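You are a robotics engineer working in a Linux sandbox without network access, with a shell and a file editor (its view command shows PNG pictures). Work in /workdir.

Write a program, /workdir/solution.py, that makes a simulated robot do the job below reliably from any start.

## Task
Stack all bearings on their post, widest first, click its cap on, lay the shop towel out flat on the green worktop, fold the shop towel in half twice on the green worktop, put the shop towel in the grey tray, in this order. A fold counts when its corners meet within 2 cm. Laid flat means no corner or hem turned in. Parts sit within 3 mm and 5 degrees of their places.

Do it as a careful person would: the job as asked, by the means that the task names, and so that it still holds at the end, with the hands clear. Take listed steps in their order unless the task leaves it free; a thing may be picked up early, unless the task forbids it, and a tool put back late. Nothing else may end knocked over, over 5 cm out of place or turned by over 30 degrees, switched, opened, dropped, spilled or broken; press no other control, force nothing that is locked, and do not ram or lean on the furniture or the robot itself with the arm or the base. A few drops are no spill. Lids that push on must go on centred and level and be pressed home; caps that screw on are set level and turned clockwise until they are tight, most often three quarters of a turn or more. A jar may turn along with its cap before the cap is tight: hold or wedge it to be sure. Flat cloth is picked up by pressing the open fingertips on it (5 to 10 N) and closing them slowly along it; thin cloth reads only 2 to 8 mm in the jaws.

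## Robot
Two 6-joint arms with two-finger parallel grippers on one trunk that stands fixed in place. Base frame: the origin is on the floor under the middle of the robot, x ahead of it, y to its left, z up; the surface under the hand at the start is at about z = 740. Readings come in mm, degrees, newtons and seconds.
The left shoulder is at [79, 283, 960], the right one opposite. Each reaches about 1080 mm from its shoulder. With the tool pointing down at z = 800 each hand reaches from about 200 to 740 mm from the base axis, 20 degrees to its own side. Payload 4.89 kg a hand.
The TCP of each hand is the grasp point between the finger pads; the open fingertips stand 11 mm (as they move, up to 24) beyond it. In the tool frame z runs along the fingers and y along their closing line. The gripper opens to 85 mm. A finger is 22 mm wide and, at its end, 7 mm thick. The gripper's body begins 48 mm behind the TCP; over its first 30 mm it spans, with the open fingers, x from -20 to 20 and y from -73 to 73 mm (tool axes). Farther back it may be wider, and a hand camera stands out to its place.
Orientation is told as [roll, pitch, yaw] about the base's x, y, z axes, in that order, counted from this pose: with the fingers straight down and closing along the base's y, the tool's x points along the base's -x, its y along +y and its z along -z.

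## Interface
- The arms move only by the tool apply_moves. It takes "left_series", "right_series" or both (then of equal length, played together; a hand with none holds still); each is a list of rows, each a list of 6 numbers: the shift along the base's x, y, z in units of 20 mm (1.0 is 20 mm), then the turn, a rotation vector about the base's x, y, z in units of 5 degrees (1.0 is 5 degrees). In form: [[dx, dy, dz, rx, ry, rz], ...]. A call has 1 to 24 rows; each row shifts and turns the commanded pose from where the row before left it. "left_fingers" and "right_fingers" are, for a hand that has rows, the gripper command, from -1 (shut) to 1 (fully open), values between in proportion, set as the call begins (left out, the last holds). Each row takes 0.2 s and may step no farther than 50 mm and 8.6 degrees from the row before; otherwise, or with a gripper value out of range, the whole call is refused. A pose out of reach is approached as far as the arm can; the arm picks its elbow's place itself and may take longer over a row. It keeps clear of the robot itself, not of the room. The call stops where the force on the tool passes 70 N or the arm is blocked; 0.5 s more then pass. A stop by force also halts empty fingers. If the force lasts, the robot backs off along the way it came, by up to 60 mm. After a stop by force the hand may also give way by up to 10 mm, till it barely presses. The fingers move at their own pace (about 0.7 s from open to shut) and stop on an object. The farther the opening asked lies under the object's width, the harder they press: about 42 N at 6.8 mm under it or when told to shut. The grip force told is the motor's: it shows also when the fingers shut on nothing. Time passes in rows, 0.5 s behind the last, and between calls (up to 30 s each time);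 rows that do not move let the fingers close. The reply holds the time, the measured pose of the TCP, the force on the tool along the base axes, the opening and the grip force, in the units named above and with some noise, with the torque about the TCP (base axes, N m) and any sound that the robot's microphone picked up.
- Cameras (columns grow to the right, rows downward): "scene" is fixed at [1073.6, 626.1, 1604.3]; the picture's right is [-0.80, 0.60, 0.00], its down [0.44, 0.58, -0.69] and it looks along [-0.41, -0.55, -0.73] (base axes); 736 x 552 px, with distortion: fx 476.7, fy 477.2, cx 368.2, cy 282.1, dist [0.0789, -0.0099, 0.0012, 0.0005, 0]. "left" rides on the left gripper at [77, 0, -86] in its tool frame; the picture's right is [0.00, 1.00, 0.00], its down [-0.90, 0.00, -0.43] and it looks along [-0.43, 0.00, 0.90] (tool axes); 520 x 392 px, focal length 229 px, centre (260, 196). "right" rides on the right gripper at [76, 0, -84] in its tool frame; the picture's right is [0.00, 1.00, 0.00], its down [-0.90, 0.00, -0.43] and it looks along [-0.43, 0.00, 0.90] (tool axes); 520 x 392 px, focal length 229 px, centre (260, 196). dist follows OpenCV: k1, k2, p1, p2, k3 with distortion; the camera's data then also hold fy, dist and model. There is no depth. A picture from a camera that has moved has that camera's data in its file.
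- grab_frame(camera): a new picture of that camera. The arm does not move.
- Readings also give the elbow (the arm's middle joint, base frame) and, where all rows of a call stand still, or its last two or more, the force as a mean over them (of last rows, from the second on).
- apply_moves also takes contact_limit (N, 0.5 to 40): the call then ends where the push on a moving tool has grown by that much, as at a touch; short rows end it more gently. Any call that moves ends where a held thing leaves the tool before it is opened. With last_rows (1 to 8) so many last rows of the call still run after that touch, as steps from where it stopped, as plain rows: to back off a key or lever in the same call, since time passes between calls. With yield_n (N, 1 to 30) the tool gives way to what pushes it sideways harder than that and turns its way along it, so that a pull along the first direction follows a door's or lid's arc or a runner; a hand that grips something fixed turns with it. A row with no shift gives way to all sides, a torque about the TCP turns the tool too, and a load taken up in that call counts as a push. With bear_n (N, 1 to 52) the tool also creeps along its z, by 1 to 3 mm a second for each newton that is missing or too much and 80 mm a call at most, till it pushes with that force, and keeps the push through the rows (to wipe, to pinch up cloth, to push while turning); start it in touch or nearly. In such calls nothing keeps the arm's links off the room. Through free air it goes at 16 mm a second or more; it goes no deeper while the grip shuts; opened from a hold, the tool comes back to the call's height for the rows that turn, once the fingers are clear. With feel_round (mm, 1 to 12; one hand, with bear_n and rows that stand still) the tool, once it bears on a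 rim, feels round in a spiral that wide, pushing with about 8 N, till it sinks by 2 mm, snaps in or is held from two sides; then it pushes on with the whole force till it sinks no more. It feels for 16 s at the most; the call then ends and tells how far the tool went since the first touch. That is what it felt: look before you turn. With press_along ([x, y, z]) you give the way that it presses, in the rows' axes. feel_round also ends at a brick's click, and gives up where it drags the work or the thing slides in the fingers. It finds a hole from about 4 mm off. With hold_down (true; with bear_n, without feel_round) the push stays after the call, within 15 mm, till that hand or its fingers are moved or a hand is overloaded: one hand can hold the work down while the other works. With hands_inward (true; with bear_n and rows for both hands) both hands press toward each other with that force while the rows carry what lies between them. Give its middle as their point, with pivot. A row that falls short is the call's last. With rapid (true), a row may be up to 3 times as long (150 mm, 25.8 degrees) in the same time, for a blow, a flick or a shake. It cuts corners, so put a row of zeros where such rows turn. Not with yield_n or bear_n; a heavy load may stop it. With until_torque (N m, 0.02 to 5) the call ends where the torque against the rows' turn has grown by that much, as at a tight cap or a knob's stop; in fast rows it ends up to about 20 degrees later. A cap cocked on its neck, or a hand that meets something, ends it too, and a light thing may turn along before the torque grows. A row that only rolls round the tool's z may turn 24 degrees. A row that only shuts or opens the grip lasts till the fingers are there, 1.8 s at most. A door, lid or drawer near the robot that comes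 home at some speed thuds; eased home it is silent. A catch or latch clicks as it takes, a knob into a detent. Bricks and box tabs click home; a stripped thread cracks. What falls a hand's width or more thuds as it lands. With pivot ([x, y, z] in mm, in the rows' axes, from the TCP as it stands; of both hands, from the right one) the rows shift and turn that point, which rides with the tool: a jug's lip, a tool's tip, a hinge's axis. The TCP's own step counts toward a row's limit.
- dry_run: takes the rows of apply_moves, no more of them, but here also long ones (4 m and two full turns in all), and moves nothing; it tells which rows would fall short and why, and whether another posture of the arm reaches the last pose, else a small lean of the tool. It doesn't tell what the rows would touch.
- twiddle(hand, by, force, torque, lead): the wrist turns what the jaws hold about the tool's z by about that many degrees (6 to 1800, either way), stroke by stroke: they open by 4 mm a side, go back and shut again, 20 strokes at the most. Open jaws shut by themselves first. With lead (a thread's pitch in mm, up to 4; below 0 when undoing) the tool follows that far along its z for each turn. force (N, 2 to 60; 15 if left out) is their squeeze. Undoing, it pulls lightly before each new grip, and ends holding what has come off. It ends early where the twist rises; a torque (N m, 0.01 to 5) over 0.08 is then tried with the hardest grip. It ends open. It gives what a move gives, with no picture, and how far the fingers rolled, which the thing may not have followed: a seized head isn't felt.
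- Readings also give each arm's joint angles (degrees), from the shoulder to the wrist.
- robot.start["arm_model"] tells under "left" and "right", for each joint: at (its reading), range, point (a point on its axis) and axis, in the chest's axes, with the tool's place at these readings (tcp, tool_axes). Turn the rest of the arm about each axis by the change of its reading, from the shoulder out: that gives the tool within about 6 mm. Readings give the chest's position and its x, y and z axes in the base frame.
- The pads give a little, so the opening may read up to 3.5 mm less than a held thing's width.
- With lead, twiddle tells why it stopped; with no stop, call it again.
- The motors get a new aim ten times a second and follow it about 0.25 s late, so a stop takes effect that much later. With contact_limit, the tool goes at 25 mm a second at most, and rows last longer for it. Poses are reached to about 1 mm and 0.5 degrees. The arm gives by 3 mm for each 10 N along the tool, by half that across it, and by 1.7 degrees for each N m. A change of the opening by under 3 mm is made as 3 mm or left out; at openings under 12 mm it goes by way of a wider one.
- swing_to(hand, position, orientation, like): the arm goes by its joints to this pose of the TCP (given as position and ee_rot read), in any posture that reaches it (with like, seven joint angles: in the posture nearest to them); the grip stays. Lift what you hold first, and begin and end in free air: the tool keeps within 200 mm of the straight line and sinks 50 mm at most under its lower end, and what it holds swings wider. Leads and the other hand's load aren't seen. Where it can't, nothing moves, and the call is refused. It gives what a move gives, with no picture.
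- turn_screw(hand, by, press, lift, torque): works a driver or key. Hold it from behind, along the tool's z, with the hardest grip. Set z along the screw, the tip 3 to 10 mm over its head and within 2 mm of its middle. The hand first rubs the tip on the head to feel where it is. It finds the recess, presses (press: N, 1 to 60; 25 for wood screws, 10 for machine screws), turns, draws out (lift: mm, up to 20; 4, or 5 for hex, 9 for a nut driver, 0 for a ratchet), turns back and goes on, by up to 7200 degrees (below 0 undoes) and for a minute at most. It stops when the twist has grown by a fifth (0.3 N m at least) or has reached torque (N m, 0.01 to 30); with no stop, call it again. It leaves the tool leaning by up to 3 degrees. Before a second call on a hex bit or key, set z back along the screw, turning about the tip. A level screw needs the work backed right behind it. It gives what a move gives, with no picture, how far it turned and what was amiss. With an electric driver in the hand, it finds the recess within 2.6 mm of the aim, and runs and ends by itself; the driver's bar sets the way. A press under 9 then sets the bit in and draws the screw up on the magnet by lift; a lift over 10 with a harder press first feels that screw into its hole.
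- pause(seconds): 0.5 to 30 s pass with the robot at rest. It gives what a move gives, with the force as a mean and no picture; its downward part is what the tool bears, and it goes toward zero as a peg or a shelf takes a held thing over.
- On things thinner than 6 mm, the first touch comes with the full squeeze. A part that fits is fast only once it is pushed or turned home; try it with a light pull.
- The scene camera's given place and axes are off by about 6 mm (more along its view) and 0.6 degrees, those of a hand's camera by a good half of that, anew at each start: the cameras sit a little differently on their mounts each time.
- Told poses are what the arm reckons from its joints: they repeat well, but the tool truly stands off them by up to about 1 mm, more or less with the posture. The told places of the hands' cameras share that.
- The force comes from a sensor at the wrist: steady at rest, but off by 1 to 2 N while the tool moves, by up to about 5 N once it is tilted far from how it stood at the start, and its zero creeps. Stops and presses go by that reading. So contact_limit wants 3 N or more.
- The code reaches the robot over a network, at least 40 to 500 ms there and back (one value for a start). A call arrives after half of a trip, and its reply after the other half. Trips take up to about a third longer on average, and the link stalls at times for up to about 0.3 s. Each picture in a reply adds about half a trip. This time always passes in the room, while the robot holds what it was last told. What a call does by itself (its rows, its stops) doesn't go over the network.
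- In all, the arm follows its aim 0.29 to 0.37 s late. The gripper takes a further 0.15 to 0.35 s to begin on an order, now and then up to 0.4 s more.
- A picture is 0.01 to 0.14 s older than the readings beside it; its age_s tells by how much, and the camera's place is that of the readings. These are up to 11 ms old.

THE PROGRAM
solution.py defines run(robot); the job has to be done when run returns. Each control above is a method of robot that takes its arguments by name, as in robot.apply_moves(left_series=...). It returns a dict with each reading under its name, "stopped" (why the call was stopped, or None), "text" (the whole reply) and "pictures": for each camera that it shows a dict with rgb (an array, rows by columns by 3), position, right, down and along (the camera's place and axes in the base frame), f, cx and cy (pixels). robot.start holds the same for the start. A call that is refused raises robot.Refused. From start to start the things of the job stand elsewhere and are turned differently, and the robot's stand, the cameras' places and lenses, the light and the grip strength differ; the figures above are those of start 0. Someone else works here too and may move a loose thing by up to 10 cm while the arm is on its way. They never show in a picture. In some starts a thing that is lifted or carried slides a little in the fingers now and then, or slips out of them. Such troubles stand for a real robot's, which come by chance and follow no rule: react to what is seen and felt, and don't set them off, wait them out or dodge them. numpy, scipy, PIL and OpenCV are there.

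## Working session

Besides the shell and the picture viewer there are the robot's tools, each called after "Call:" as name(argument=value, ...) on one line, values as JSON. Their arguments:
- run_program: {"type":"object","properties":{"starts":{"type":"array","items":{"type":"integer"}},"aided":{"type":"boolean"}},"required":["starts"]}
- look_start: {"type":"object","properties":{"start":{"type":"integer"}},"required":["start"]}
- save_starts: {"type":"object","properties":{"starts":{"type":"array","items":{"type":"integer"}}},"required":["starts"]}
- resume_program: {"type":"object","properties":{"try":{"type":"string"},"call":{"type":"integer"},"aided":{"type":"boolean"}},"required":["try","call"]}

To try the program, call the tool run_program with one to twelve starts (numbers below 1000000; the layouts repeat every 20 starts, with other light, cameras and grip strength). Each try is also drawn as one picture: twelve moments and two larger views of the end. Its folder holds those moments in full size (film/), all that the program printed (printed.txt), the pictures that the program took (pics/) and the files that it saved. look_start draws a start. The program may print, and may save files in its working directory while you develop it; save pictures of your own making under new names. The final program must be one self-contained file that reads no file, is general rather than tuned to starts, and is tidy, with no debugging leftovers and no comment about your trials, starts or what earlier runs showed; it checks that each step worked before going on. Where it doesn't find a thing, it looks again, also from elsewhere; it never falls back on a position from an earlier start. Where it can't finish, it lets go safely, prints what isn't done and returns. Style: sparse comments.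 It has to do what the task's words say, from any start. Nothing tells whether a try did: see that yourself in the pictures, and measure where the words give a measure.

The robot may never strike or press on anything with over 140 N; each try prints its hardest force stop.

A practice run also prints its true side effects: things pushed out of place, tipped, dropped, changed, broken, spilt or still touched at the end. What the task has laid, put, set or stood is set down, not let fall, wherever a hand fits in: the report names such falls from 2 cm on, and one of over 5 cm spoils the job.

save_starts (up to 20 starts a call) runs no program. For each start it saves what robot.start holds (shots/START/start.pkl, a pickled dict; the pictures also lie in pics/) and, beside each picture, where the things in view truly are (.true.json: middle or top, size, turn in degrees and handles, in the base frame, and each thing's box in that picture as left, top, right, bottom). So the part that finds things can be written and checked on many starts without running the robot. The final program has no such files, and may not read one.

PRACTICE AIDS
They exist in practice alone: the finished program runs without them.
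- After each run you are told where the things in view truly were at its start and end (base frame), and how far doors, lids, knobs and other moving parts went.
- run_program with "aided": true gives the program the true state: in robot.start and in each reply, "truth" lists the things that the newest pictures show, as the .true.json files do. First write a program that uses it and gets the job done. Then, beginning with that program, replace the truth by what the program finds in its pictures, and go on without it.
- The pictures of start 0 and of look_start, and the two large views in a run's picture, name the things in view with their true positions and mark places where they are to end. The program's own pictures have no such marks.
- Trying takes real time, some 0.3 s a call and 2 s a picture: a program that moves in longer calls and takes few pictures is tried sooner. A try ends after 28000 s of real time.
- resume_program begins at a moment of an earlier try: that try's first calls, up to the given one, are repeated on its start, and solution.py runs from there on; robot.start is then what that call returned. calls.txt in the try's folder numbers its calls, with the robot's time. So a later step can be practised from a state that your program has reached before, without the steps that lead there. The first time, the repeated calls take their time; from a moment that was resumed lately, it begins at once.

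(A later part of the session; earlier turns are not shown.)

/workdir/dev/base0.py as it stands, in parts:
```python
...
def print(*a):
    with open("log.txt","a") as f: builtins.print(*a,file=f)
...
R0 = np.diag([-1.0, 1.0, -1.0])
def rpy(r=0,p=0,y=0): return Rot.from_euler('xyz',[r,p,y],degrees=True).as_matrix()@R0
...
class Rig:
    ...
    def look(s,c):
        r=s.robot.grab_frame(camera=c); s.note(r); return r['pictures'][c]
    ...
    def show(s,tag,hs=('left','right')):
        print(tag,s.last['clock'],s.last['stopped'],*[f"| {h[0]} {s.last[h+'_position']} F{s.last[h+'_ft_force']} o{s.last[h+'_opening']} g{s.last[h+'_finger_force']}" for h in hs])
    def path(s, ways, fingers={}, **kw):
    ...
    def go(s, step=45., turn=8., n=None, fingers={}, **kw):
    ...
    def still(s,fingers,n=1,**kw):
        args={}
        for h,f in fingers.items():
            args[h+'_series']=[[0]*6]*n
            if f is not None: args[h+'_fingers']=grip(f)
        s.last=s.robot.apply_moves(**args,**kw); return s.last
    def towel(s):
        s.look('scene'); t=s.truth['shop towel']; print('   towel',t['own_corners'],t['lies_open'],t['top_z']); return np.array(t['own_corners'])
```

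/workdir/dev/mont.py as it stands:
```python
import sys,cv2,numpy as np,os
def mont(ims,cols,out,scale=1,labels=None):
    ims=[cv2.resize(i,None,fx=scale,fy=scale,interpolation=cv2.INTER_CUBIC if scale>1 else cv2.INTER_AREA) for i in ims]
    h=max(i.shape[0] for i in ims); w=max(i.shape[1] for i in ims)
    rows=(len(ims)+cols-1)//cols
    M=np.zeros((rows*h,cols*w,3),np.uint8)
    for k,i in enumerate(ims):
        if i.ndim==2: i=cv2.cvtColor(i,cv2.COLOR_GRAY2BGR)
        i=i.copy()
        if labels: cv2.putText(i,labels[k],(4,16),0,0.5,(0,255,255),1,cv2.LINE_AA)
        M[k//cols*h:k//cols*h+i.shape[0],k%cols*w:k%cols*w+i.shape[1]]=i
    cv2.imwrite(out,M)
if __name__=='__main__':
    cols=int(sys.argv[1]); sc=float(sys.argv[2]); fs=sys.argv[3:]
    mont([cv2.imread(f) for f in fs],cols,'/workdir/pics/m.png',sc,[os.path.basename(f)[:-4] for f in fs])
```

```bash
cd /workdir; ls runs/004_start1; cat runs/004*/log.txt
```

```text
calls.txt
film
film.png
log.txt
pics
printed.txt
solution.py
1798184605.065885
   towel [[554.0, -201.0, 741.0], [458.0, -262.0, 744.0], [622.0, -320.0, 741.0], [694.0, -107.0, 741.0]] 0.29 804.0
above 5.7 None | r [676.3, -124.4, 768.3] F[-0.2, 0.0, 0.0] o39.6 g0.0
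bear 8.2 None | r [676.7, -124.7, 763.8] F[-1.5, -1.1, 7.4] o40.0 g0.4
shut 12.0 None | r [677.1, -124.5, 765.9] F[1.0, -0.1, 6.1] o9.6 g27.0
lift 13.8 None | r [675.4, -123.8, 796.6] F[0.1, 0.0, -0.3] o2.0 g6.9
up 17.0 None | l [450.3, 449.7, 1050.0] F[0.1, 0.2, 0.3] o85.2 g0.0 | r [616.7, -210.5, 1000.1] F[0.2, 0.4, -0.3] o2.0 g6.7
   towel [[554.0, -201.0, 741.0], [458.0, -261.0, 744.0], [622.0, -320.0, 741.0], [635.0, -202.0, 970.0]] 0.19 981.0
up 20.2 None | l [450.3, 449.7, 1049.9] F[-0.1, 0.0, 0.3] o85.2 g0.0 | r [616.7, -209.5, 1269.3] F[-0.2, 0.6, -0.6] o2.0 g7.2
   towel [[601.0, -200.0, 899.0], [503.0, -222.0, 741.0], [574.0, -206.0, 887.0], [634.0, -201.0, 1240.0]] 0.14 1251.0
side 24.2 None | l [616.6, 140.0, 999.4] F[1.3, 0.7, -3.7] o85.2 g0.0 | r [616.8, -209.5, 1269.4] F[-0.1, 0.3, -0.4] o2.0 g6.7
   towel [[600.0, -208.0, 896.0], [510.0, -224.0, 741.0], [584.0, -218.0, 885.0], [634.0, -201.0, 1240.0]] 0.13 1251.0
   towel [[612.0, -220.0, 897.0], [581.0, -305.0, 741.0], [613.0, -243.0, 884.0], [618.0, -191.0, 1239.0]] 0.13 1252.0
   towel [[620.0, -218.0, 898.0], [674.0, -295.0, 741.0], [641.0, -234.0, 883.0], [602.0, -201.0, 1239.0]] 0.13 1252.0
laid 42.9 None | l [450.5, 449.1, 1050.4] F[1.1, -0.1, 0.5] o85.2 g0.0 | r [357.4, -210.2, 790.6] F[0.5, 0.3, 0.0] o2.0 g7.3
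   towel [[682.0, -165.0, 763.0], [519.0, -208.0, 741.0], [653.0, -208.0, 741.0], [374.0, -201.0, 759.0]] 0.34 783.0
   towel [[681.0, -165.0, 763.0], [519.0, -208.0, 741.0], [653.0, -208.0, 741.0], [368.0, -209.0, 771.0]] 0.34 783.0
1798184774.9857452
1798184605.2645252
   towel [[555.0, -148.0, 741.0], [485.0, -186.0, 741.0], [654.0, -265.0, 745.0], [731.0, -59.0, 741.0]] 0.3 807.0
above 4.8 None | r [710.0, -72.6, 768.6] F[0.3, 0.7, 0.2] o39.9 g0.1
bear 7.3 None | r [710.3, -73.0, 763.3] F[-1.8, -1.0, 7.6] o39.9 g0.4
shut 14.2 None | r [710.3, -72.4, 765.2] F[-1.3, -0.4, 6.6] o2.4 g3.5
lift 16.6 None | r [709.0, -72.9, 795.8] F[0.3, -0.3, -0.8] o1.8 g33.1
up 19.4 None | l [449.7, 449.8, 1050.0] F[-0.5, -0.8, 0.3] o85.0 g0.1 | r [617.1, -109.9, 999.7] F[0.1, 0.0, -0.5] o1.8 g34.0
   towel [[555.0, -147.0, 741.0], [485.0, -187.0, 741.0], [654.0, -265.0, 744.0], [638.0, -110.0, 990.0]] 0.21 990.0
up 22.6 None | l [449.8, 449.9, 1050.0] F[-0.4, -0.7, 0.1] o85.0 g0.1 | r [617.3, -109.7, 1269.7] F[0.1, 0.6, -1.2] o1.8 g33.8
   towel [[654.0, -133.0, 892.0], [576.0, -212.0, 741.0], [595.0, -36.0, 879.0], [638.0, -110.0, 1260.0]] 0.14 1260.0
side 26.6 None | l [616.3, 240.1, 999.9] F[-2.0, -0.1, 0.6] o85.0 g0.2 | r [617.2, -109.8, 1270.0] F[0.2, 0.2, -1.1] o1.8 g33.3
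   towel [[640.0, -134.0, 891.0], [576.0, -212.0, 741.0], [572.0, -61.0, 881.0], [638.0, -110.0, 1260.0]] 0.14 1260.0
   towel [[651.0, -104.0, 891.0], [643.0, -196.0, 741.0], [552.0, -121.0, 881.0], [628.0, -91.0, 1260.0]] 0.13 1260.0
   towel [[630.0, -79.0, 892.0], [701.0, -131.0, 741.0], [593.0, -171.0, 881.0], [606.0, -92.0, 1260.0]] 0.13 1260.0
laid 44.5 None | l [449.8, 449.5, 1049.1] F[-0.6, -0.5, 0.3] o85.0 g0.1 | r [357.5, -110.1, 790.9] F[0.3, -0.1, 0.3] o1.8 g33.8
   towel [[680.0, -183.0, 744.0], [575.0, -184.0, 742.0], [696.0, -47.0, 741.0], [378.0, -110.0, 780.0]] 0.24 804.0
   towel [[681.0, -182.0, 744.0], [575.0, -184.0, 742.0], [696.0, -47.0, 741.0], [360.0, -97.0, 756.0]] 0.25 803.0
1798184773.8824103
```

```bash
cd /workdir/runs; ls 004_start1/pics | grep png | tr '\n' ' '; python3 /workdir/dev/mont.py 4 0.95 $(for s in 1 4; do ls 004_start$s/pics/0{0[1-9],[1-9]?}_{right,left}.png 2>/dev/null| sort ; done)
```

```text
000_left.png 000_right.png 000_scene.png 001_scene.png 007_right.png 010_right.png 012_right.png 014_scene.png 016_scene.png 018_left.png 019_scene.png 021_left.png 022_scene.png 024_left.png 025_scene.png 031_scene.png 036_right.png 037_scene.png 
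```

View /workdir/pics/m.png

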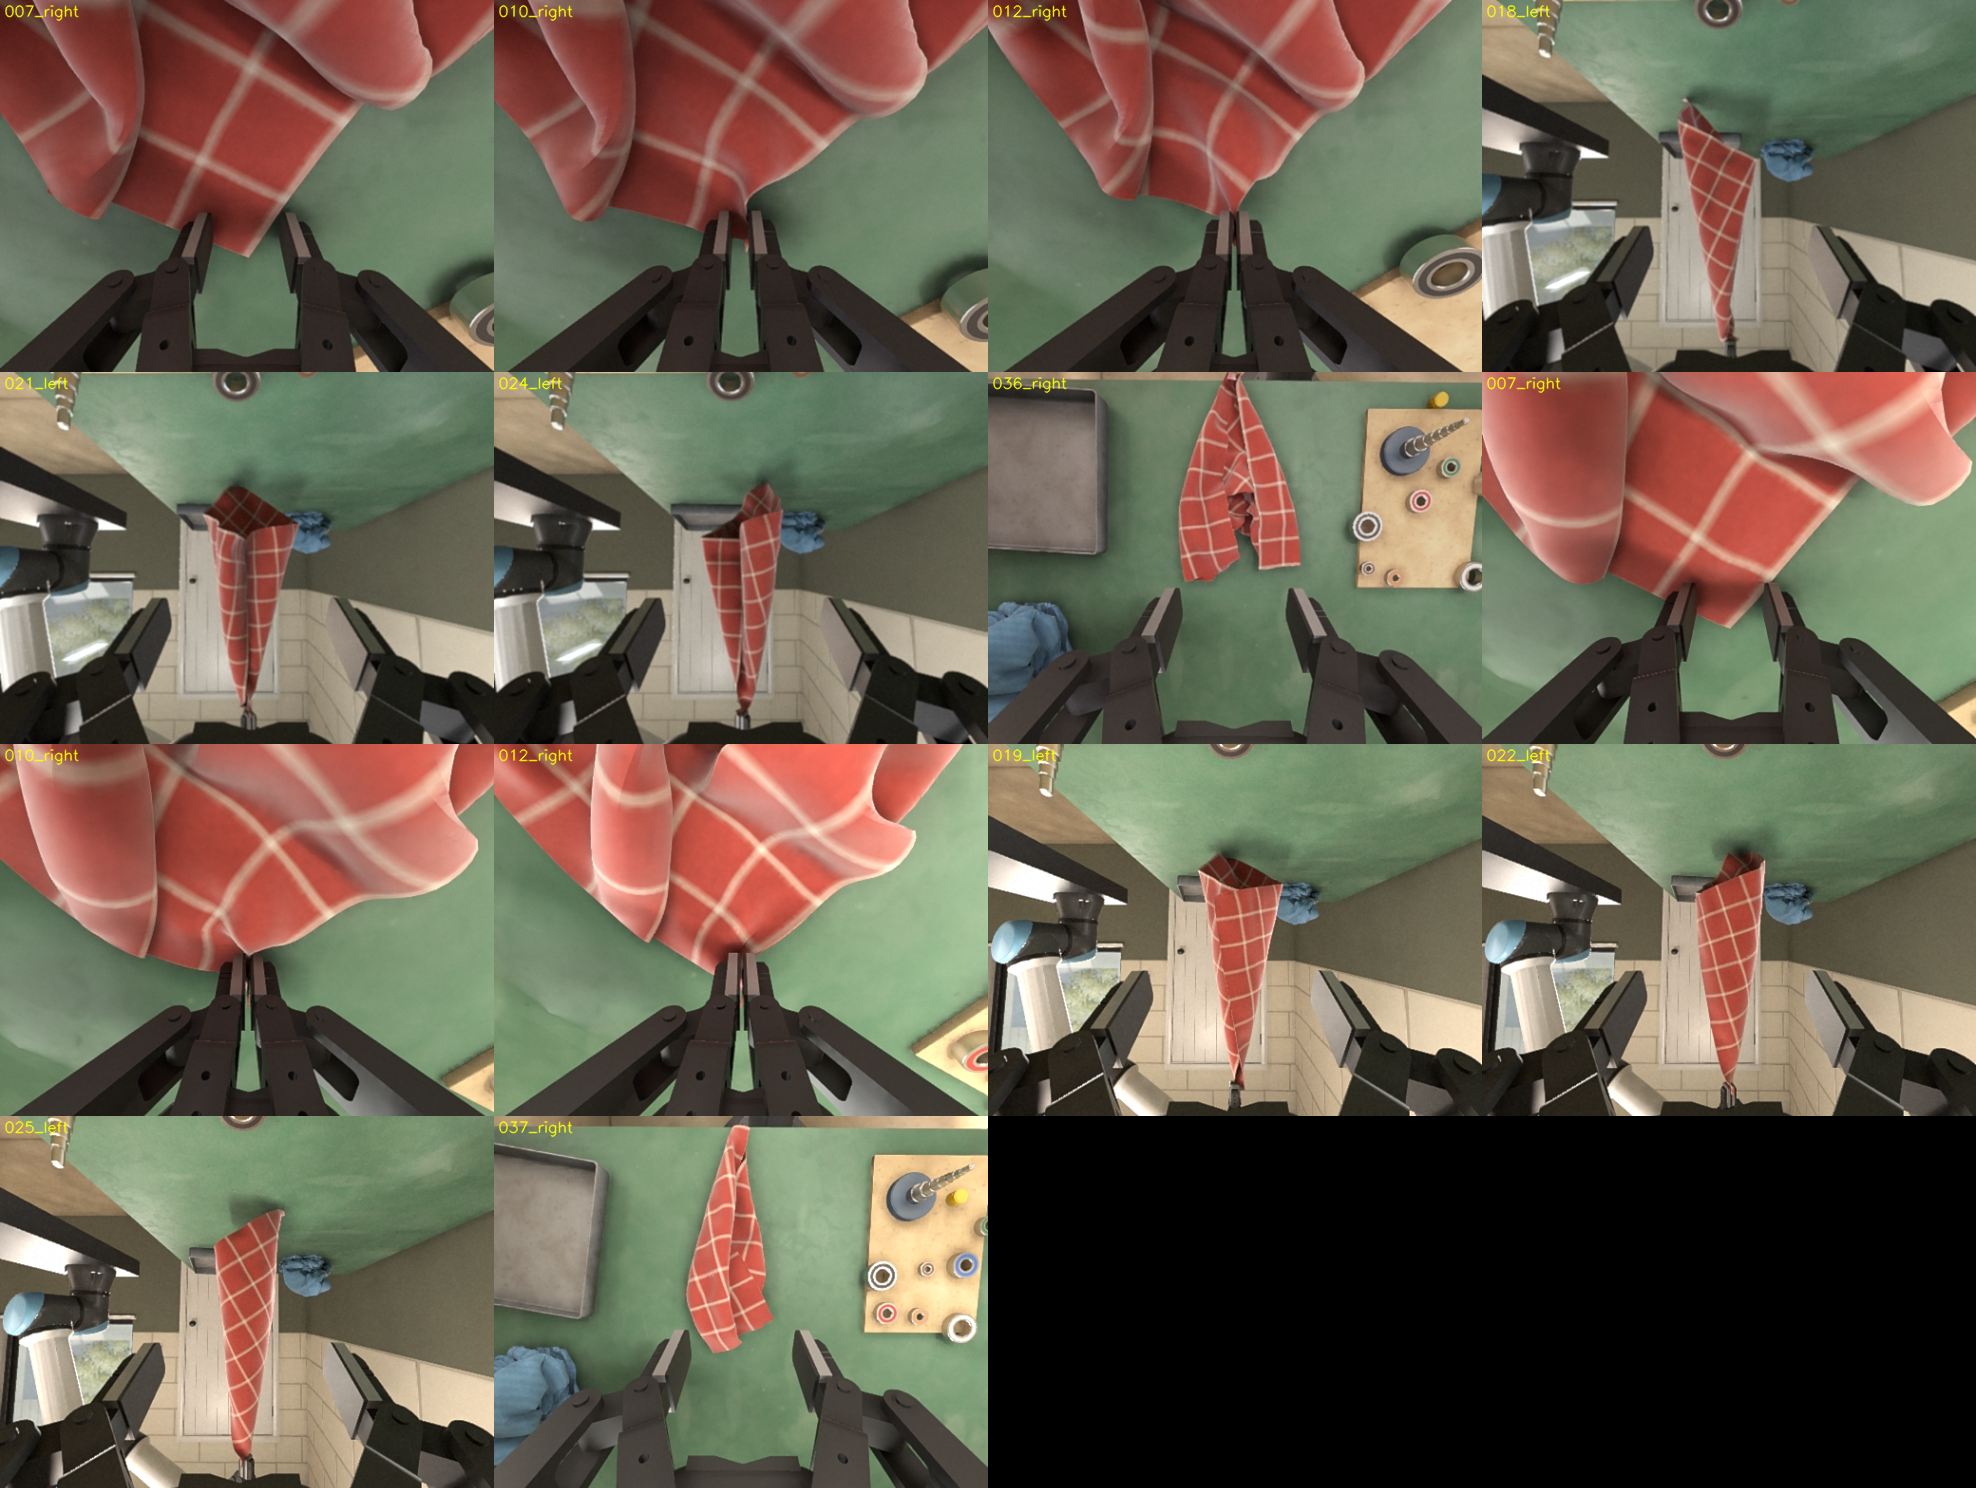

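```bash
cd /workdir
cat > dev/exp2.py <<'EOF'
TOP=740.
def project(cam,P):
    d=np.asarray(P,float)-cam['position']
    z=d@cam['along']; x=d@cam['right']/z; y=d@cam['down']/z
    return np.stack([cam['cx']+cam['f']*x,cam['cy']+cam['f']*y],-1),z
def freemask():
    m=np.full((392,520),255,np.uint8)
    cv2.fillPoly(m,[np.array([(0,295),(100,280),(150,222),(195,222),(190,300),(190,345),(330,345),(330,300),(328,222),(370,222),(420,280),(520,295),(520,392),(0,392)])],0)
    return m
def ortho(cams,x0,y0,nx,ny):
    X,Y=np.meshgrid(x0+np.arange(nx),y0+np.arange(ny),indexing='ij')
    P=np.stack([X,Y,np.full(X.shape,TOP+2)],-1)
    out=np.zeros((nx,ny,3),np.uint8); best=np.full((nx,ny),1e9)
    for c in cams:
        uv,z=project(c,P); uv=uv.astype(np.float32)
        ok=cv2.remap(freemask(),uv[...,0],uv[...,1],cv2.INTER_NEAREST)>0
        d=np.linalg.norm(P-c['position'],axis=-1)
        take=ok&(d<best)&(z>0)
        out[take]=cv2.remap(c['rgb'],uv[...,0],uv[...,1],cv2.INTER_CUBIC)[take]; best[take]=d[take]
    return out
def towel_mask(im):
    f=cv2.GaussianBlur(im.astype(np.float32),(0,0),1.2); s=f.sum(-1)+20
    red=((f[...,0]-f[...,1])/s>0.07)&((f[...,1]-f[...,2])/s<0.06)
    m=cv2.morphologyEx(red.astype(np.uint8),cv2.MORPH_CLOSE,np.ones((13,13),np.uint8))
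    m=cv2.morphologyEx(m,cv2.MORPH_OPEN,np.ones((5,5),np.uint8))
    n,l,st,_=cv2.connectedComponentsWithStats(m)
    m=(l==1+np.argmax(st[1:,4])).astype(np.uint8)
    c=max(cv2.findContours(m,cv2.RETR_EXTERNAL,cv2.CHAIN_APPROX_NONE)[0],key=len)
    cv2.drawContours(m,[c],-1,1,-1)
    return m,c[:,0,::-1].astype(float)
def wrap(a,p=360): return (a+p/2)%p-p/2
def ang(v): return np.degrees(np.arctan2(v[1],v[0]))
def ease(n):
    t=np.arange(1,n+1)/n
    return t-np.sin(2*np.pi*t)/(2*np.pi)*0.7
def survey(g,W,tag):
    xe=W[0]-394; yw=W[1]+55; cams=[]
    g.go(left=([450,430,1050],rpy()),right=([xe+170,yw,1080],rpy(0,8,0)),fingers={'left':85,'right':85}); cams.append(g.look('right'))
    g.go(right=([min(xe+420,760),yw,1060],rpy(0,5,0))); cams.append(g.look('right'))
    x0,y0=xe-20,yw-330
    im=ortho(cams,x0,y0,680,660); t=g.truth['shop towel']; C=np.array(t['own_corners'])
    pickle.dump(dict(cams=cams,x0=x0,y0=y0,truth=t,W=W),open(f'sv_{tag}.pkl','wb'))
    m,c=towel_mask(im); v=im[...,::-1].copy()
    for k,p in enumerate(C): cv2.circle(v,(int(p[1]-y0),int(p[0]-x0)),9,(0,255,255) if p[2]<743 else (255,255,0),1)
    print('survey',tag,t['own_corners'],t['lies_open'],'area',m.sum()/380**2,'clock',g.last['clock'])
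    return m,c+[x0,y0],C,v,np.array([x0,y0])
def inward(m,o,p,r=35):
    I=np.argwhere(m>0)+o; q=I[np.linalg.norm(I-p,axis=1)<r]
    u=q.mean(0)-p; return u/np.linalg.norm(u),len(q)/(np.pi*r*r)
def run(robot):
    print(time.time())
    g=Rig(robot); W=np.array(g.truth['bearing post']['centre'])+[274,-350,0]
    xe=W[0]-394; yw=W[1]+55
    for it in range(4):
        m,c,C,v,o=survey(g,W,it)
        ex={}
        for k,p in enumerate(C):
            d=np.linalg.norm(c-p[:2],axis=1)
            if d.min()<14 and p[2]<750:
                u,fr=inward(m,o,c[d.argmin()])
                if fr<0.36: ex[k]=c[d.argmin()]
        pairs=[(ex[k],ex[(k+1)%4]) for k in ex if (k+1)%4 in ex and np.linalg.norm(ex[k]-ex[(k+1)%4])>170]
        if pairs: a,b=max(pairs,key=lambda q:abs(q[0][1]-q[1][1])-0.1*q[0][0]); adj=True
        else:
            adj=False
            H=cv2.convexHull(c.astype(np.float32))[:,0]
            A=list(ex.values()) or list(H)
            a,b=max(((p,q) for p in A for q in H if all(np.linalg.norm(q-e)>90 for e in ex.values())),key=lambda q:np.linalg.norm((q[0]-q[1])*[0.8,1]))
        if a[1]<b[1]: a,b=b,a
        G={}
        for h,p in (('left',a),('right',b)):
            u,_=inward(m,o,p); G[h]=(p+u*24,wrap(ang(u)+(15 if h=='left' else -15),180)-(15 if h=='left' else -15))
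            cv2.circle(v,tuple(int(x) for x in (G[h][0]-o)[::-1]),5,(255,0,0),-1)
        cv2.imwrite(f'sv_{it}.png',v)
        if it==3: break
        print('adj',adj,list(ex),G)
        g.go(**{h:([*p,900],rpy(0,0,y)) for h,(p,y) in G.items()},fingers={'left':36,'right':36}); g.show('over')
        if g.last['stopped']: return
        g.go(**{h:([*p,767],rpy(0,0,y)) for h,(p,y) in G.items()},step=30)
        g.still({'left':None,'right':None},7,bear_n=7); g.show('bear')
        g.still({'left':0,'right':0},4,bear_n=7); g.show('shut')
        g.go(**{h:([*p,850],rpy(0,0,y)) for h,(p,y) in G.items()},step=25); g.show('lift')
        chord=G['left'][0]-G['right'][0]; d=np.linalg.norm(chord); turn=wrap(90-ang(chord))
        mid=np.argwhere(m>0).mean(0)+o; n=np.array([chord[1],-chord[0]])/d
        far=(mid-G['left'][0])@n>0
        sgn=-1 if far else 1
        xa,xb=(xe+500,xe+45) if far else (max(xe+10,340),xe+450)
        def both(x,z,d,pitch=0): return {h:([x,yw+s*d/2,z],rpy(0,pitch,0)@R0@rpy(0,0,G[h][1]+turn)) for h,s in (('left',1),('right',-1))}
        d=min(d,300)
        g.go(**both(xe+230,1180,d),step=40); g.show('up')
        for _ in range(8):
            g.go(**both(xe+230,1180,min(d+120,560)),step=6,contact_limit=3.5); g.show('stretch')
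            d=g.last['left_position'][1]-g.last['right_position'][1]
            if g.last['stopped'] or d>550 or True and d>520: break
        g.still({'left':None,'right':None},2); g.show('taut'); print('d',d)
        g.towel()
        d-=8
        pit=-35 if far else 0
        g.go(**both(xa,1200,d,pit),step=30); g.show('start')
        g.still({'left':None,'right':None},4)
        ways={'left':[],'right':[]}
        for t in ease(22):
            for h,w in both(xa+(xb-xa)*t,1200+(775-1200)*min(1,t*1.04),d,pit*(1-t)).items(): ways[h].append(w)
        g.path(ways); g.show('laid'); g.towel()
        g.still({'left':45,'right':45},2)
        g.go(**both(xb,900,d)); g.show('free')
    print(time.time())
EOF
cat dev/base0.py dev/exp2.py > solution.py
```

```text
(no output)
```

Call:
run_program(starts=[0,2,5,9,12,13,16,18], aided=true)

```text
start 0: the program ran to its end; ended at 153 s after 65 calls; force stops 0; side effects: none; picture: runs/005_start0/film.png
truly, at the start (base frame, mm): white-sealed bearing middle [726.0, 240.0, 755.0], turned -90.0 degrees; black-sealed bearing middle [644.0, 118.0, 756.0], turned -90.0 degrees; blue-sealed bearing middle [611.0, 220.0, 756.0], turned -28.0 degrees; red-sealed bearing middle [723.0, 87.0, 755.0], turned 39.0 degrees; green-sealed bearing middle [612.0, 293.0, 752.0], turned -130.0 degrees; orange-sealed bearing middle [736.0, 170.0, 754.0], turned -90.0 degrees; brown-sealed bearing middle [676.0, 180.0, 753.0], turned -90.0 degrees; keeper cap middle [478.0, 225.0, 758.0], turned 77.0 degrees; shop towel middle [712.0, -206.0, 761.0], its own corners [[684.0, -205.0, 741.0], [627.0, -290.0, 759.0], [769.0, -255.0, 741.0], [806.0, -76.0, 744.0]], 25% lying open; green worktop top [797.0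, -210.0, 740.0], turned -90.0 degrees; grey tray top [603.0, -550.0, 744.0], turned -84.0 degrees; bearing post middle [523.0, 140.0, 804.0], turned -90.0 degrees; bearing board middle [608.0, 180.0, 744.0], turned -90.0 degrees
truly, at the end (base frame, mm): white-sealed bearing middle [726.0, 240.0, 755.0], turned -90.0 degrees; black-sealed bearing middle [644.0, 118.0, 756.0], turned -90.0 degrees; blue-sealed bearing middle [611.0, 220.0, 756.0], turned -28.0 degrees; red-sealed bearing middle [723.0, 87.0, 755.0], turned 39.0 degrees; green-sealed bearing middle [612.0, 293.0, 752.0], turned -130.0 degrees; orange-sealed bearing middle [736.0, 170.0, 754.0], turned -90.0 degrees; brown-sealed bearing middle [676.0, 180.0, 753.0], turned -90.0 degrees; keeper cap middle [478.0, 225.0, 758.0], turned 77.0 degrees; shop towel middle [625.0, -375.0, 757.0], its own corners [[672.0, -465.0, 764.0], [423.0, -395.0, 741.0], [728.0, -283.0, 742.0], [845.0, -355.0, 743.0]], 36% lying open; green worktop top [797.0, -210.0, 740.0], turned -90.0 degrees; grey tray top [571.0, -554.0, 744.0], turned -83.0 degrees; bearing post middle [521.0, 140.0, 804.0], turned -93.0 degrees; bearing board middle [608.0, 180.0, 744.0], turned -90.0 degrees

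start 2: the program ran to its end; ended at 133 s after 63 calls; force stops 0; side effects: towel tray was pushed out of place; picture: runs/005_start2/film.png
truly, at the start (base frame, mm): white-sealed bearing middle [666.0, 263.0, 755.0], turned 95.0 degrees; black-sealed bearing middle [561.0, 139.0, 756.0], turned 62.0 degrees; blue-sealed bearing middle [547.0, 315.0, 756.0], turned -107.0 degrees; red-sealed bearing middle [592.0, 227.0, 755.0], turned -4.0 degrees; green-sealed bearing middle [442.0, 344.0, 751.0], turned 29.0 degrees; orange-sealed bearing middle [511.0, 231.0, 754.0], turned 171.0 degrees; brown-sealed bearing middle [349.0, 197.0, 753.0], turned -15.0 degrees; keeper cap middle [469.0, 111.0, 749.0], turned 68.0 degrees; shop towel middle [592.0, -116.0, 762.0], its own corners [[568.0, -95.0, 741.0], [487.0, -162.0, 748.0], [619.0, -210.0, 741.0], [732.0, -49.0, 744.0]], 25% lying open; green worktop top [697.0, -160.0, 740.0], turned -90.0 degrees; grey tray top [513.0, -452.0, 744.0], turned -98.0 degrees; bearing post middle [423.0, 190.0, 804.0], turned -90.0 degrees; bearing board middle [508.0, 230.0, 744.0], turned -90.0 degrees
truly, at the end (base frame, mm): white-sealed bearing middle [666.0, 263.0, 755.0], turned 95.0 degrees; black-sealed bearing middle [561.0, 139.0, 756.0], turned 62.0 degrees; blue-sealed bearing middle [547.0, 315.0, 756.0], turned -107.0 degrees; red-sealed bearing middle [592.0, 227.0, 755.0], turned -4.0 degrees; green-sealed bearing middle [442.0, 344.0, 751.0], turned 29.0 degrees; orange-sealed bearing middle [511.0, 231.0, 754.0], turned 171.0 degrees; brown-sealed bearing middle [349.0, 197.0, 753.0], turned -15.0 degrees; keeper cap middle [469.0, 111.0, 749.0], turned 68.0 degrees;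 shop towel middle [395.0, -79.0, 748.0], its own corners [[550.0, -87.0, 743.0], [430.0, -267.0, 741.0], [573.0, -88.0, 746.0], [322.0, 184.0, 746.0]], 45% lying open; green worktop top [697.0, -160.0, 740.0], turned -90.0 degrees; grey tray top [426.0, -450.0, 744.0], turned -104.0 degrees; bearing board middle [508.0, 230.0, 744.0], turned -90.0 degrees; bearing post middle [423.0, 190.0, 804.0], turned -90.0 degrees

start 5: the program ran to its end; ended at 137 s after 65 calls; force stops 1, the hardest at 70 N; side effects: none; picture: runs/005_start5/film.png
truly, at the start (base frame, mm): white-sealed bearing middle [629.0, 293.0, 753.0], turned 16.0 degrees; black-sealed bearing middle [507.0, 121.0, 755.0], turned 37.0 degrees; blue-sealed bearing middle [492.0, 292.0, 756.0], turned -90.0 degrees; red-sealed bearing middle [580.0, 158.0, 755.0], turned -90.0 degrees; green-sealed bearing middle [362.0, 321.0, 754.0], turned -95.0 degrees; orange-sealed bearing middle [586.0, 220.0, 754.0], turned -90.0 degrees; brown-sealed bearing middle [454.0, 211.0, 753.0], turned -85.0 degrees; keeper cap middle [278.0, 225.0, 752.0], turned 87.0 degrees; shop towel middle [543.0, -176.0, 759.0], its own corners [[511.0, -161.0, 741.0], [433.0, -213.0, 746.0], [586.0, -268.0, 741.0], [681.0, -70.0, 741.0]], 28% lying open; green worktop top [647.0, -160.0, 740.0], turned -90.0 degrees; grey tray top [450.0, -506.0, 744.0], turned -116.0 degrees; new copper coil middle [608.0, 710.0, 759.0], turned -90.0 degrees; bearing post middle [373.0, 190.0, 804.0], turned -90.0 degrees; bearing board middle [458.0, 230.0, 744.0], turned -90.0 degrees; red scrap tray middle [728.0, 680.0, 757.0], turned -90.0 degrees
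truly, at the end (base frame, mm): white-sealed bearing middle [629.0, 293.0, 753.0], turned 16.0 degrees; black-sealed bearing middle [507.0, 121.0, 755.0], turned 37.0 degrees; blue-sealed bearing middle [492.0, 292.0, 756.0], turned -90.0 degrees; red-sealed bearing middle [580.0, 158.0, 755.0], turned -90.0 degrees; green-sealed bearing middle [362.0, 321.0, 754.0], turned -95.0 degrees; orange-sealed bearing middle [586.0, 220.0, 754.0], turned -90.0 degrees; brown-sealed bearing middle [454.0, 211.0, 753.0], turned -85.0 degrees; keeper cap middle [278.0, 225.0, 752.0], turned 87.0 degrees; shop towel middle [544.0, -321.0, 759.0], its own corners [[533.0, -394.0, 771.0], [340.0, -396.0, 767.0], [647.0, -329.0, 745.0], [616.0, -311.0, 741.0]], 32% lying open; green worktop top [647.0, -160.0, 740.0], turned -90.0 degrees; bearing board middle [458.0, 230.0, 744.0], turned -90.0 degrees; bearing post middle [384.0, 199.0, 804.0], turned -74.0 degrees; new copper coil middle [608.0, 710.0, 759.0], turned -90.0 degrees

start 9: the program ran to its end; ended at 136 s after 65 calls; force stops 0; side effects: none; picture: runs/005_start9/film.png
truly, at the start (base frame, mm): white-sealed bearing middle [576.0, 240.0, 755.0], turned -90.0 degrees; black-sealed bearing middle [462.0, 104.0, 756.0], turned 154.0 degrees; blue-sealed bearing middle [495.0, 292.0, 754.0], turned -112.0 degrees; red-sealed bearing middle [563.0, 77.0, 755.0], turned 36.0 degrees; green-sealed bearing middle [291.0, 186.0, 752.0], turned -65.0 degrees; orange-sealed bearing middle [586.0, 170.0, 754.0], turned -90.0 degrees; brown-sealed bearing middle [487.0, 189.0, 753.0], turned 47.0 degrees; keeper cap middle [622.0, 295.0, 753.0], turned 85.0 degrees; shop towel middle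 [564.0, -126.0, 759.0], its own corners [[536.0, -137.0, 741.0], [503.0, -233.0, 741.0], [659.0, -168.0, 757.0], [611.0, 42.0, 741.0]], 29% lying open; green worktop top [647.0, -210.0, 740.0], turned -90.0 degrees; grey tray top [474.0, -513.0, 744.0], turned -90.0 degrees; bearing board middle [458.0, 180.0, 744.0], turned -90.0 degrees; bearing post middle [373.0, 140.0, 804.0], turned -90.0 degrees; new copper coil middle [608.0, 660.0, 759.0], turned -90.0 degrees
truly, at the end (base frame, mm): white-sealed bearing middle [576.0, 240.0, 755.0], turned -90.0 degrees; black-sealed bearing middle [462.0, 104.0, 756.0], turned 154.0 degrees; blue-sealed bearing middle [495.0, 292.0, 754.0], turned -112.0 degrees; red-sealed bearing middle [563.0, 77.0, 755.0], turned 36.0 degrees; green-sealed bearing middle [291.0, 186.0, 752.0], turned -65.0 degrees; orange-sealed bearing middle [586.0, 170.0, 754.0], turned -90.0 degrees; brown-sealed bearing middle [487.0, 189.0, 753.0], turned 47.0 degrees; keeper cap middle [622.0, 295.0, 753.0], turned 85.0 degrees; shop towel middle [563.0, -381.0, 762.0], its own corners [[602.0, -457.0, 741.0], [697.0, -256.0, 747.0], [651.0, -435.0, 741.0], [316.0, -412.0, 745.0]], 36% lying open; green worktop top [647.0, -210.0, 740.0], turned -90.0 degrees; grey tray top [451.0, -515.0, 744.0], turned -86.0 degrees; bearing board middle [458.0, 180.0, 744.0], turned -90.0 degrees; bearing post middle [382.0, 156.0, 804.0], turned -75.0 degrees; new copper coil middle [608.0, 660.0, 759.0], turned -90.0 degrees

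start 12: the program ran to its end; ended at 135 s after 65 calls; force stops 0; side effects: none; picture: runs/005_start12/film.png
truly, at the start (base frame, mm): white-sealed bearing middle [599.0, 308.0, 755.0], turned -46.0 degrees; black-sealed bearing middle [494.0, 134.0, 756.0], turned -11.0 degrees; blue-sealed bearing middle [504.0, 318.0, 756.0], turned -111.0 degrees; red-sealed bearing middle [580.0, 158.0, 755.0], turned -90.0 degrees; green-sealed bearing middle [363.0, 267.0, 754.0], turned 28.0 degrees; orange-sealed bearing middle [586.0, 220.0, 754.0], turned -90.0 degrees; brown-sealed bearing middle [526.0, 230.0, 753.0], turned -90.0 degrees; keeper cap middle [282.0, 240.0, 752.0], turned 91.0 degrees; shop towel middle [492.0, -133.0, 760.0], its own corners [[463.0, -139.0, 741.0], [420.0, -234.0, 742.0], [568.0, -192.0, 741.0], [549.0, 1.0, 742.0]], 24% lying open; green worktop top [647.0, -160.0, 740.0], turned -90.0 degrees; grey tray top [457.0, -462.0, 744.0], turned -60.0 degrees; bearing board middle [458.0, 230.0, 744.0], turned -90.0 degrees; bearing post middle [373.0, 190.0, 804.0], turned -90.0 degrees; new copper coil middle [608.0, 710.0, 759.0], turned -90.0 degrees
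truly, at the end (base frame, mm): white-sealed bearing middle [599.0, 308.0, 755.0], turned -46.0 degrees; black-sealed bearing middle [494.0, 134.0, 756.0], turned -11.0 degrees; blue-sealed bearing middle [504.0, 318.0, 756.0], turned -111.0 degrees; red-sealed bearing middle [580.0, 158.0, 755.0], turned -90.0 degrees; green-sealed bearing middle [363.0, 267.0, 754.0], turned 28.0 degrees; orange-sealed bearing middle [586.0, 220.0, 754.0], turned -90.0 degrees; brown-sealed bearing middle [526.0, 230.0, 753.0], turned -90.0 degrees; keeper cap middle [282.0, 240.0, 752.0], turned 91.0 degrees; shop towel middle [567.0, 125.0, 757.0], its own corners [[677.0, 135.0, 755.0], [585.0, 90.0, 741.0], [678.0, 183.0, 749.0], [303.0, 164.0, 759.0]], 33% lying open; green worktop top [647.0, -160.0, 740.0], turned -90.0 degrees; grey tray top [426.0, -455.0, 744.0], turned -57.0 degrees; bearing board middle [458.0, 230.0, 744.0], turned -90.0 degrees; bearing post middle [372.0, 206.0, 804.0], turned -92.0 degrees; new copper coil middle [608.0, 710.0, 759.0], turned -90.0 degrees

start 13: the program ran to its end; ended at 151 s after 63 calls; force stops 0; side effects: none; picture: runs/005_start13/film.png
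truly, at the start (base frame, mm): white-sealed bearing middle [677.0, 221.0, 755.0], turned -135.0 degrees; black-sealed bearing middle [558.0, 124.0, 756.0], turned 2.0 degrees; blue-sealed bearing middle [499.0, 213.0, 756.0], turned 37.0 degrees; red-sealed bearing middle [663.0, 64.0, 755.0], turned 100.0 degrees; green-sealed bearing middle [403.0, 188.0, 754.0], turned 65.0 degrees; orange-sealed bearing middle [686.0, 120.0, 754.0], turned -90.0 degrees; brown-sealed bearing middle [557.0, 41.0, 753.0], turned -114.0 degrees; keeper cap middle [396.0, 246.0, 753.0], turned -129.0 degrees; shop towel middle [618.0, -234.0, 761.0], its own corners [[594.0, -222.0, 741.0], [512.0, -285.0, 743.0], [666.0, -311.0, 741.0], [765.0, -153.0, 741.0]], 25% lying open; green worktop top [747.0, -260.0, 740.0], turned -90.0 degrees; grey tray top [546.0, -629.0, 744.0], turned -84.0 degrees; bearing post middle [473.0, 90.0, 804.0], turned -90.0 degrees; bearing board middle [558.0, 130.0, 744.0], turned -90.0 degrees; new copper coil middle [708.0, 610.0, 759.0], turned -90.0 degrees
truly, at the end (base frame, mm): white-sealed bearing middle [677.0, 221.0, 755.0], turned -135.0 degrees; black-sealed bearing middle [558.0, 124.0, 756.0], turned 2.0 degrees; blue-sealed bearing middle [499.0, 213.0, 756.0], turned 37.0 degrees; red-sealed bearing middle [663.0, 64.0, 755.0], turned 100.0 degrees; green-sealed bearing middle [403.0, 188.0, 754.0], turned 65.0 degrees; orange-sealed bearing middle [686.0, 120.0, 754.0], turned -90.0 degrees; brown-sealed bearing middle [557.0, 41.0, 753.0], turned -114.0 degrees; keeper cap middle [396.0, 246.0, 753.0], turned -129.0 degrees; shop towel middle [658.0, -182.0, 745.0], its own corners [[433.0, -335.0, 746.0], [783.0, -403.0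, 744.0], [847.0, -30.0, 741.0], [567.0, 6.0, 741.0]], 80% lying open; green worktop top [747.0, -260.0, 740.0], turned -90.0 degrees; grey tray top [546.0, -629.0, 744.0], turned -84.0 degrees; new copper coil middle [708.0, 610.0, 759.0], turned -90.0 degrees; bearing board middle [558.0, 130.0, 744.0], turned -90.0 degrees; bearing post middle [473.0, 90.0, 804.0], turned -90.0 degrees

start 16: the program ran to its end; ended at 145 s after 64 calls; force stops 0; side effects: none; picture: runs/005_start16/film.png
truly, at the start (base frame, mm): white-sealed bearing middle [622.0, 348.0, 755.0], turned -20.0 degrees; black-sealed bearing middle [574.0, 215.0, 756.0], turned -18.0 degrees; blue-sealed bearing middle [527.0, 352.0, 756.0], turned -138.0 degrees; red-sealed bearing middle [684.0, 196.0, 755.0], turned 12.0 degrees; green-sealed bearing middle [392.0, 306.0, 752.0], turned -8.0 degrees; orange-sealed bearing middle [686.0, 270.0, 754.0], turned -90.0 degrees; brown-sealed bearing middle [626.0, 280.0, 753.0], turned -90.0 degrees; keeper cap middle [416.0, 356.0, 758.0], turned 14.0 degrees; shop towel middle [653.0, -65.0, 761.0], its own corners [[623.0, -74.0, 741.0], [595.0, -176.0, 745.0], [728.0, -124.0, 741.0], [730.0, 77.0, 741.0]], 24% lying open; green worktop top [747.0, -110.0, 740.0], turned -90.0 degrees; grey tray top [588.0, -474.0, 744.0], turned -89.0 degrees; bearing post middle [473.0, 240.0, 804.0], turned -90.0 degrees; bearing board middle [558.0, 280.0, 744.0], turned -90.0 degrees
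truly, at the end (base frame, mm): white-sealed bearing middle [622.0, 348.0, 755.0], turned -20.0 degrees; black-sealed bearing middle [574.0, 215.0, 756.0], turned -18.0 degrees; blue-sealed bearing middle [527.0, 352.0, 756.0], turned -138.0 degrees; red-sealed bearing middle [684.0, 196.0, 755.0], turned 12.0 degrees; green-sealed bearing middle [392.0, 306.0, 752.0], turned -8.0 degrees; orange-sealed bearing middle [686.0, 270.0, 754.0], turned -90.0 degrees; brown-sealed bearing middle [626.0, 280.0, 753.0], turned -90.0 degrees; keeper cap middle [416.0, 356.0, 758.0], turned 14.0 degrees; shop towel middle [662.0, -285.0, 754.0], its own corners [[717.0, -220.0, 742.0], [752.0, -358.0, 741.0], [378.0, -330.0, 741.0], [736.0, -313.0, 760.0]], 26% lying open; green worktop top [747.0, -110.0, 740.0], turned -90.0 degrees; grey tray top [588.0, -474.0, 744.0], turned -89.0 degrees; bearing post middle [471.0, 241.0, 804.0], turned -93.0 degrees; bearing board middle [558.0, 280.0, 744.0], turned -90.0 degrees

start 18: the program crashed; ended at 0 s after 0 calls; force stops 0; side effects: none; picture: runs/005_start18/film.png
truly, at the start (base frame, mm): white-sealed bearing middle [566.0, 263.0, 755.0], turned 170.0 degrees; black-sealed bearing middle [464.0, 87.0, 756.0], turned -26.0 degrees; blue-sealed bearing middle [316.0, 292.0, 754.0], turned 75.0 degrees; red-sealed bearing middle [556.0, 111.0, 755.0], turned -67.0 degrees; green-sealed bearing middle [244.0, 284.0, 752.0], turned -154.0 degrees; orange-sealed bearing middle [536.0, 170.0, 754.0], turned -90.0 degrees; brown-sealed bearing middle [434.0, 174.0, 753.0], turned -69.0 degrees; keeper cap middle [377.0, 61.0, 749.0], turned 2.0 degrees; shop towel middle [496.0, -235.0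, 761.0], its own corners [[473.0, -200.0, 741.0], [391.0, -275.0, 743.0], [514.0, -350.0, 750.0], [615.0, -136.0, 741.0]], 25% lying open; green worktop top [597.0, -210.0, 740.0], turned -90.0 degrees; red scrap tray middle [678.0, 630.0, 757.0], turned -90.0 degrees; new copper coil middle [558.0, 660.0, 759.0], turned -90.0 degrees
truly, at the end (base frame, mm): white-sealed bearing middle [566.0, 263.0, 755.0], turned 170.0 degrees; black-sealed bearing middle [464.0, 87.0, 756.0], turned -26.0 degrees; blue-sealed bearing middle [316.0, 292.0, 754.0], turned 75.0 degrees; red-sealed bearing middle [556.0, 111.0, 755.0], turned -67.0 degrees; green-sealed bearing middle [244.0, 284.0, 752.0], turned -154.0 degrees; orange-sealed bearing middle [536.0, 170.0, 754.0], turned -90.0 degrees; brown-sealed bearing middle [434.0, 174.0, 753.0], turned -69.0 degrees; keeper cap middle [377.0, 61.0, 749.0], turned 2.0 degrees; shop towel middle [496.0, -235.0, 761.0], its own corners [[473.0, -200.0, 741.0], [391.0, -275.0, 743.0], [514.0, -350.0, 750.0], [615.0, -136.0, 741.0]], 25% lying open; green worktop top [597.0, -210.0, 740.0], turned -90.0 degrees; red scrap tray middle [678.0, 630.0, 757.0], turned -90.0 degrees; new copper coil middle [558.0, 660.0, 759.0], turned -90.0 degrees
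Traceback (most recent call last):
  File "solution.py", line 105, in run
    g=Rig(robot); W=np.array(g.truth['bearing post']['centre'])+[274,-350,0]
                             ~~~~~~~^^^^^^^^^^^^^^^^
KeyError: 'bearing post'
```

```bash
cd /workdir; for d in runs/005*; do echo $d $(head -1 $d/log.txt) $(tail -1 $d/log.txt| cut -c1-100); grep '^survey\|^d ' $d/log.txt | sed 's/\.0//g' | cut -c1-130; done; python3 dev/mont.py 8 0.37 runs/005*/sv_?.png
```

```text
runs/005_start0 1798185386.7936523 1798185737.5343626
survey 0 [[684, -205, 741], [627, -290, 759], [769, -255, 741], [806, -76, 744]] 0.25 area 0.25768005540166206 clock 4.1
d 499.9
survey 1 [[696, -467, 768], [429, -413, 747], [728, -283, 741], [845, -355, 743]] 0.36 area 0.3766620498614958 clock 56.9
d 522.3
survey 2 [[696, -468, 768], [423, -395, 741], [728, -283, 741], [845, -355, 743]] 0.36 area 0.37692520775623267 clock 105.3
d 540.3
survey 3 [[672, -465, 764], [423, -395, 741], [728, -283, 742], [845, -355, 743]] 0.36 area 0.37591412742382274 clock 152.7
runs/005_start12 1798185326.4261317 1798185815.285402
survey 0 [[463, -139, 741], [420, -234, 742], [568, -192, 741], [549, 1, 742]] 0.24 area 0.25714681440443216 clock 4
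d 521.5
survey 1 [[629, -188, 741], [530, -461, 772], [613, -214, 748], [517, -30, 741]] 0.3 area 0.3284487534626039 clock 48.3
d 466.3
survey 2 [[522, -143, 741], [310, -381, 757], [506, -179, 742], [294, 134, 747]] 0.43 area 0.45049861495844873 clock 90.8
d 540.2
survey 3 [[677, 135, 755], [585, 90, 741], [678, 183, 749], [303, 164, 759]] 0.33 area 0.3668421052631579 clock 134.2
runs/005_start13 1798185386.1682754 1798185854.176681
survey 0 [[594, -222, 741], [512, -285, 743], [666, -311, 741], [765, -153, 741]] 0.25 area 0.26759695290858726 clock 4.5
d 498.2
survey 1 [[602, -286, 741], [767, -464, 742], [659, -225, 741], [826, -32, 741]] 0.35 area 0.3822853185595568 clock 58
d 308.5
survey 2 [[375, -374, 753], [762, -353, 741], [609, -35, 742], [361, -55, 741]] 0.73 area 0.7870498614958449 clock 104.4
d 362.70000000000005
survey 3 [[433, -335, 746], [783, -403, 744], [847, -30, 741], [567, 6, 741]] 0.8 area 0.8713504155124654 clock 150.4
runs/005_start16 1798185325.4289696 1798185807.4073665
survey 0 [[623, -74, 741], [595, -176, 745], [728, -124, 741], [730, 77, 741]] 0.24 area 0.2839265927977839 clock 3.5
d 545.7
survey 1 [[656, -52, 745], [400, -344, 750], [597, -52, 742], [366, 190, 750]] 0.53 area 0.5775692520775624 clock 53.6
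d 363.2
survey 2 [[823, 141, 753], [813, -237, 747], [449, -263, 741], [436, 133, 748]] 0.92 area 0.9991343490304709 clock 98.1
d 539.8
survey 3 [[717, -220, 742], [752, -358, 741], [378, -330, 741], [736, -313, 760]] 0.26 area 0.3051731301939058 clock 145
runs/005_start18 1798185326.4726317 1798185326.4726317
runs/005_start2 1798185324.4699109 1798185793.8643477
survey 0 [[568, -95, 741], [487, -162, 748], [619, -210, 741], [732, -49, 744]] 0.25 area 0.26344182825484763 clock 4.4
d 451.2
survey 1 [[521, -209, 741], [387, -364, 780], [591, -158, 741], [340, 105, 745]] 0.43 area 0.4621606648199446 clock 50
d 324.5
survey 2 [[456, 94, 741], [383, -277, 741], [772, -277, 754], [776, 79, 751]] 0.85 area 0.8930609418282548 clock 89.9
d 537.6
survey 3 [[550, -87, 743], [430, -267, 741], [573, -88, 746], [322, 184, 746]] 0.45 area 0.47147506925207755 clock 132.3
runs/005_start5 1798185324.2169552 1798185822.46024
survey 0 [[511, -161, 741], [433, -213, 746], [586, -268, 741], [681, -70, 741]] 0.28 area 0.29678670360110804 clock 3.6
d 559.9
survey 1 [[664, -384, 742], [383, -370, 772], [594, -348, 766], [632, -326, 741]] 0.32 area 0.3386218836565097 clock 54.4
d 539999999999999
survey 2 [[533, -394, 771], [340, -396, 767], [647, -329, 745], [616, -311, 741]] 0.32 area 0.3655263157894737 clock 97.3
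d 538.7
survey 3 [[533, -394, 771], [340, -396, 767], [647, -329, 745], [616, -311, 741]] 0.32 area 0.365117728531856 clock 136.8
runs/005_start9 1798185326.4886975 1798185893.2508647
survey 0 [[536, -137, 741], [503, -233, 741], [659, -168, 757], [611, 42, 741]] 0.29 area 0.2990512465373961 clock 4.8
d 559.6
survey 1 [[568, -324, 748], [345, -474, 745], [583, -401, 766], [705, -461, 741]] 0.28 area 0.29185595567867034 clock 52
d 528.8
survey 2 [[603, -457, 741], [697, -256, 747], [652, -435, 741], [316, -418, 746]] 0.35 area 0.3545983379501385 clock 94.3
d 539.9
survey 3 [[602, -457, 741], [697, -256, 747], [651, -435, 741], [316, -412, 745]] 0.36 area 0.3634695290858726 clock 135.7
```

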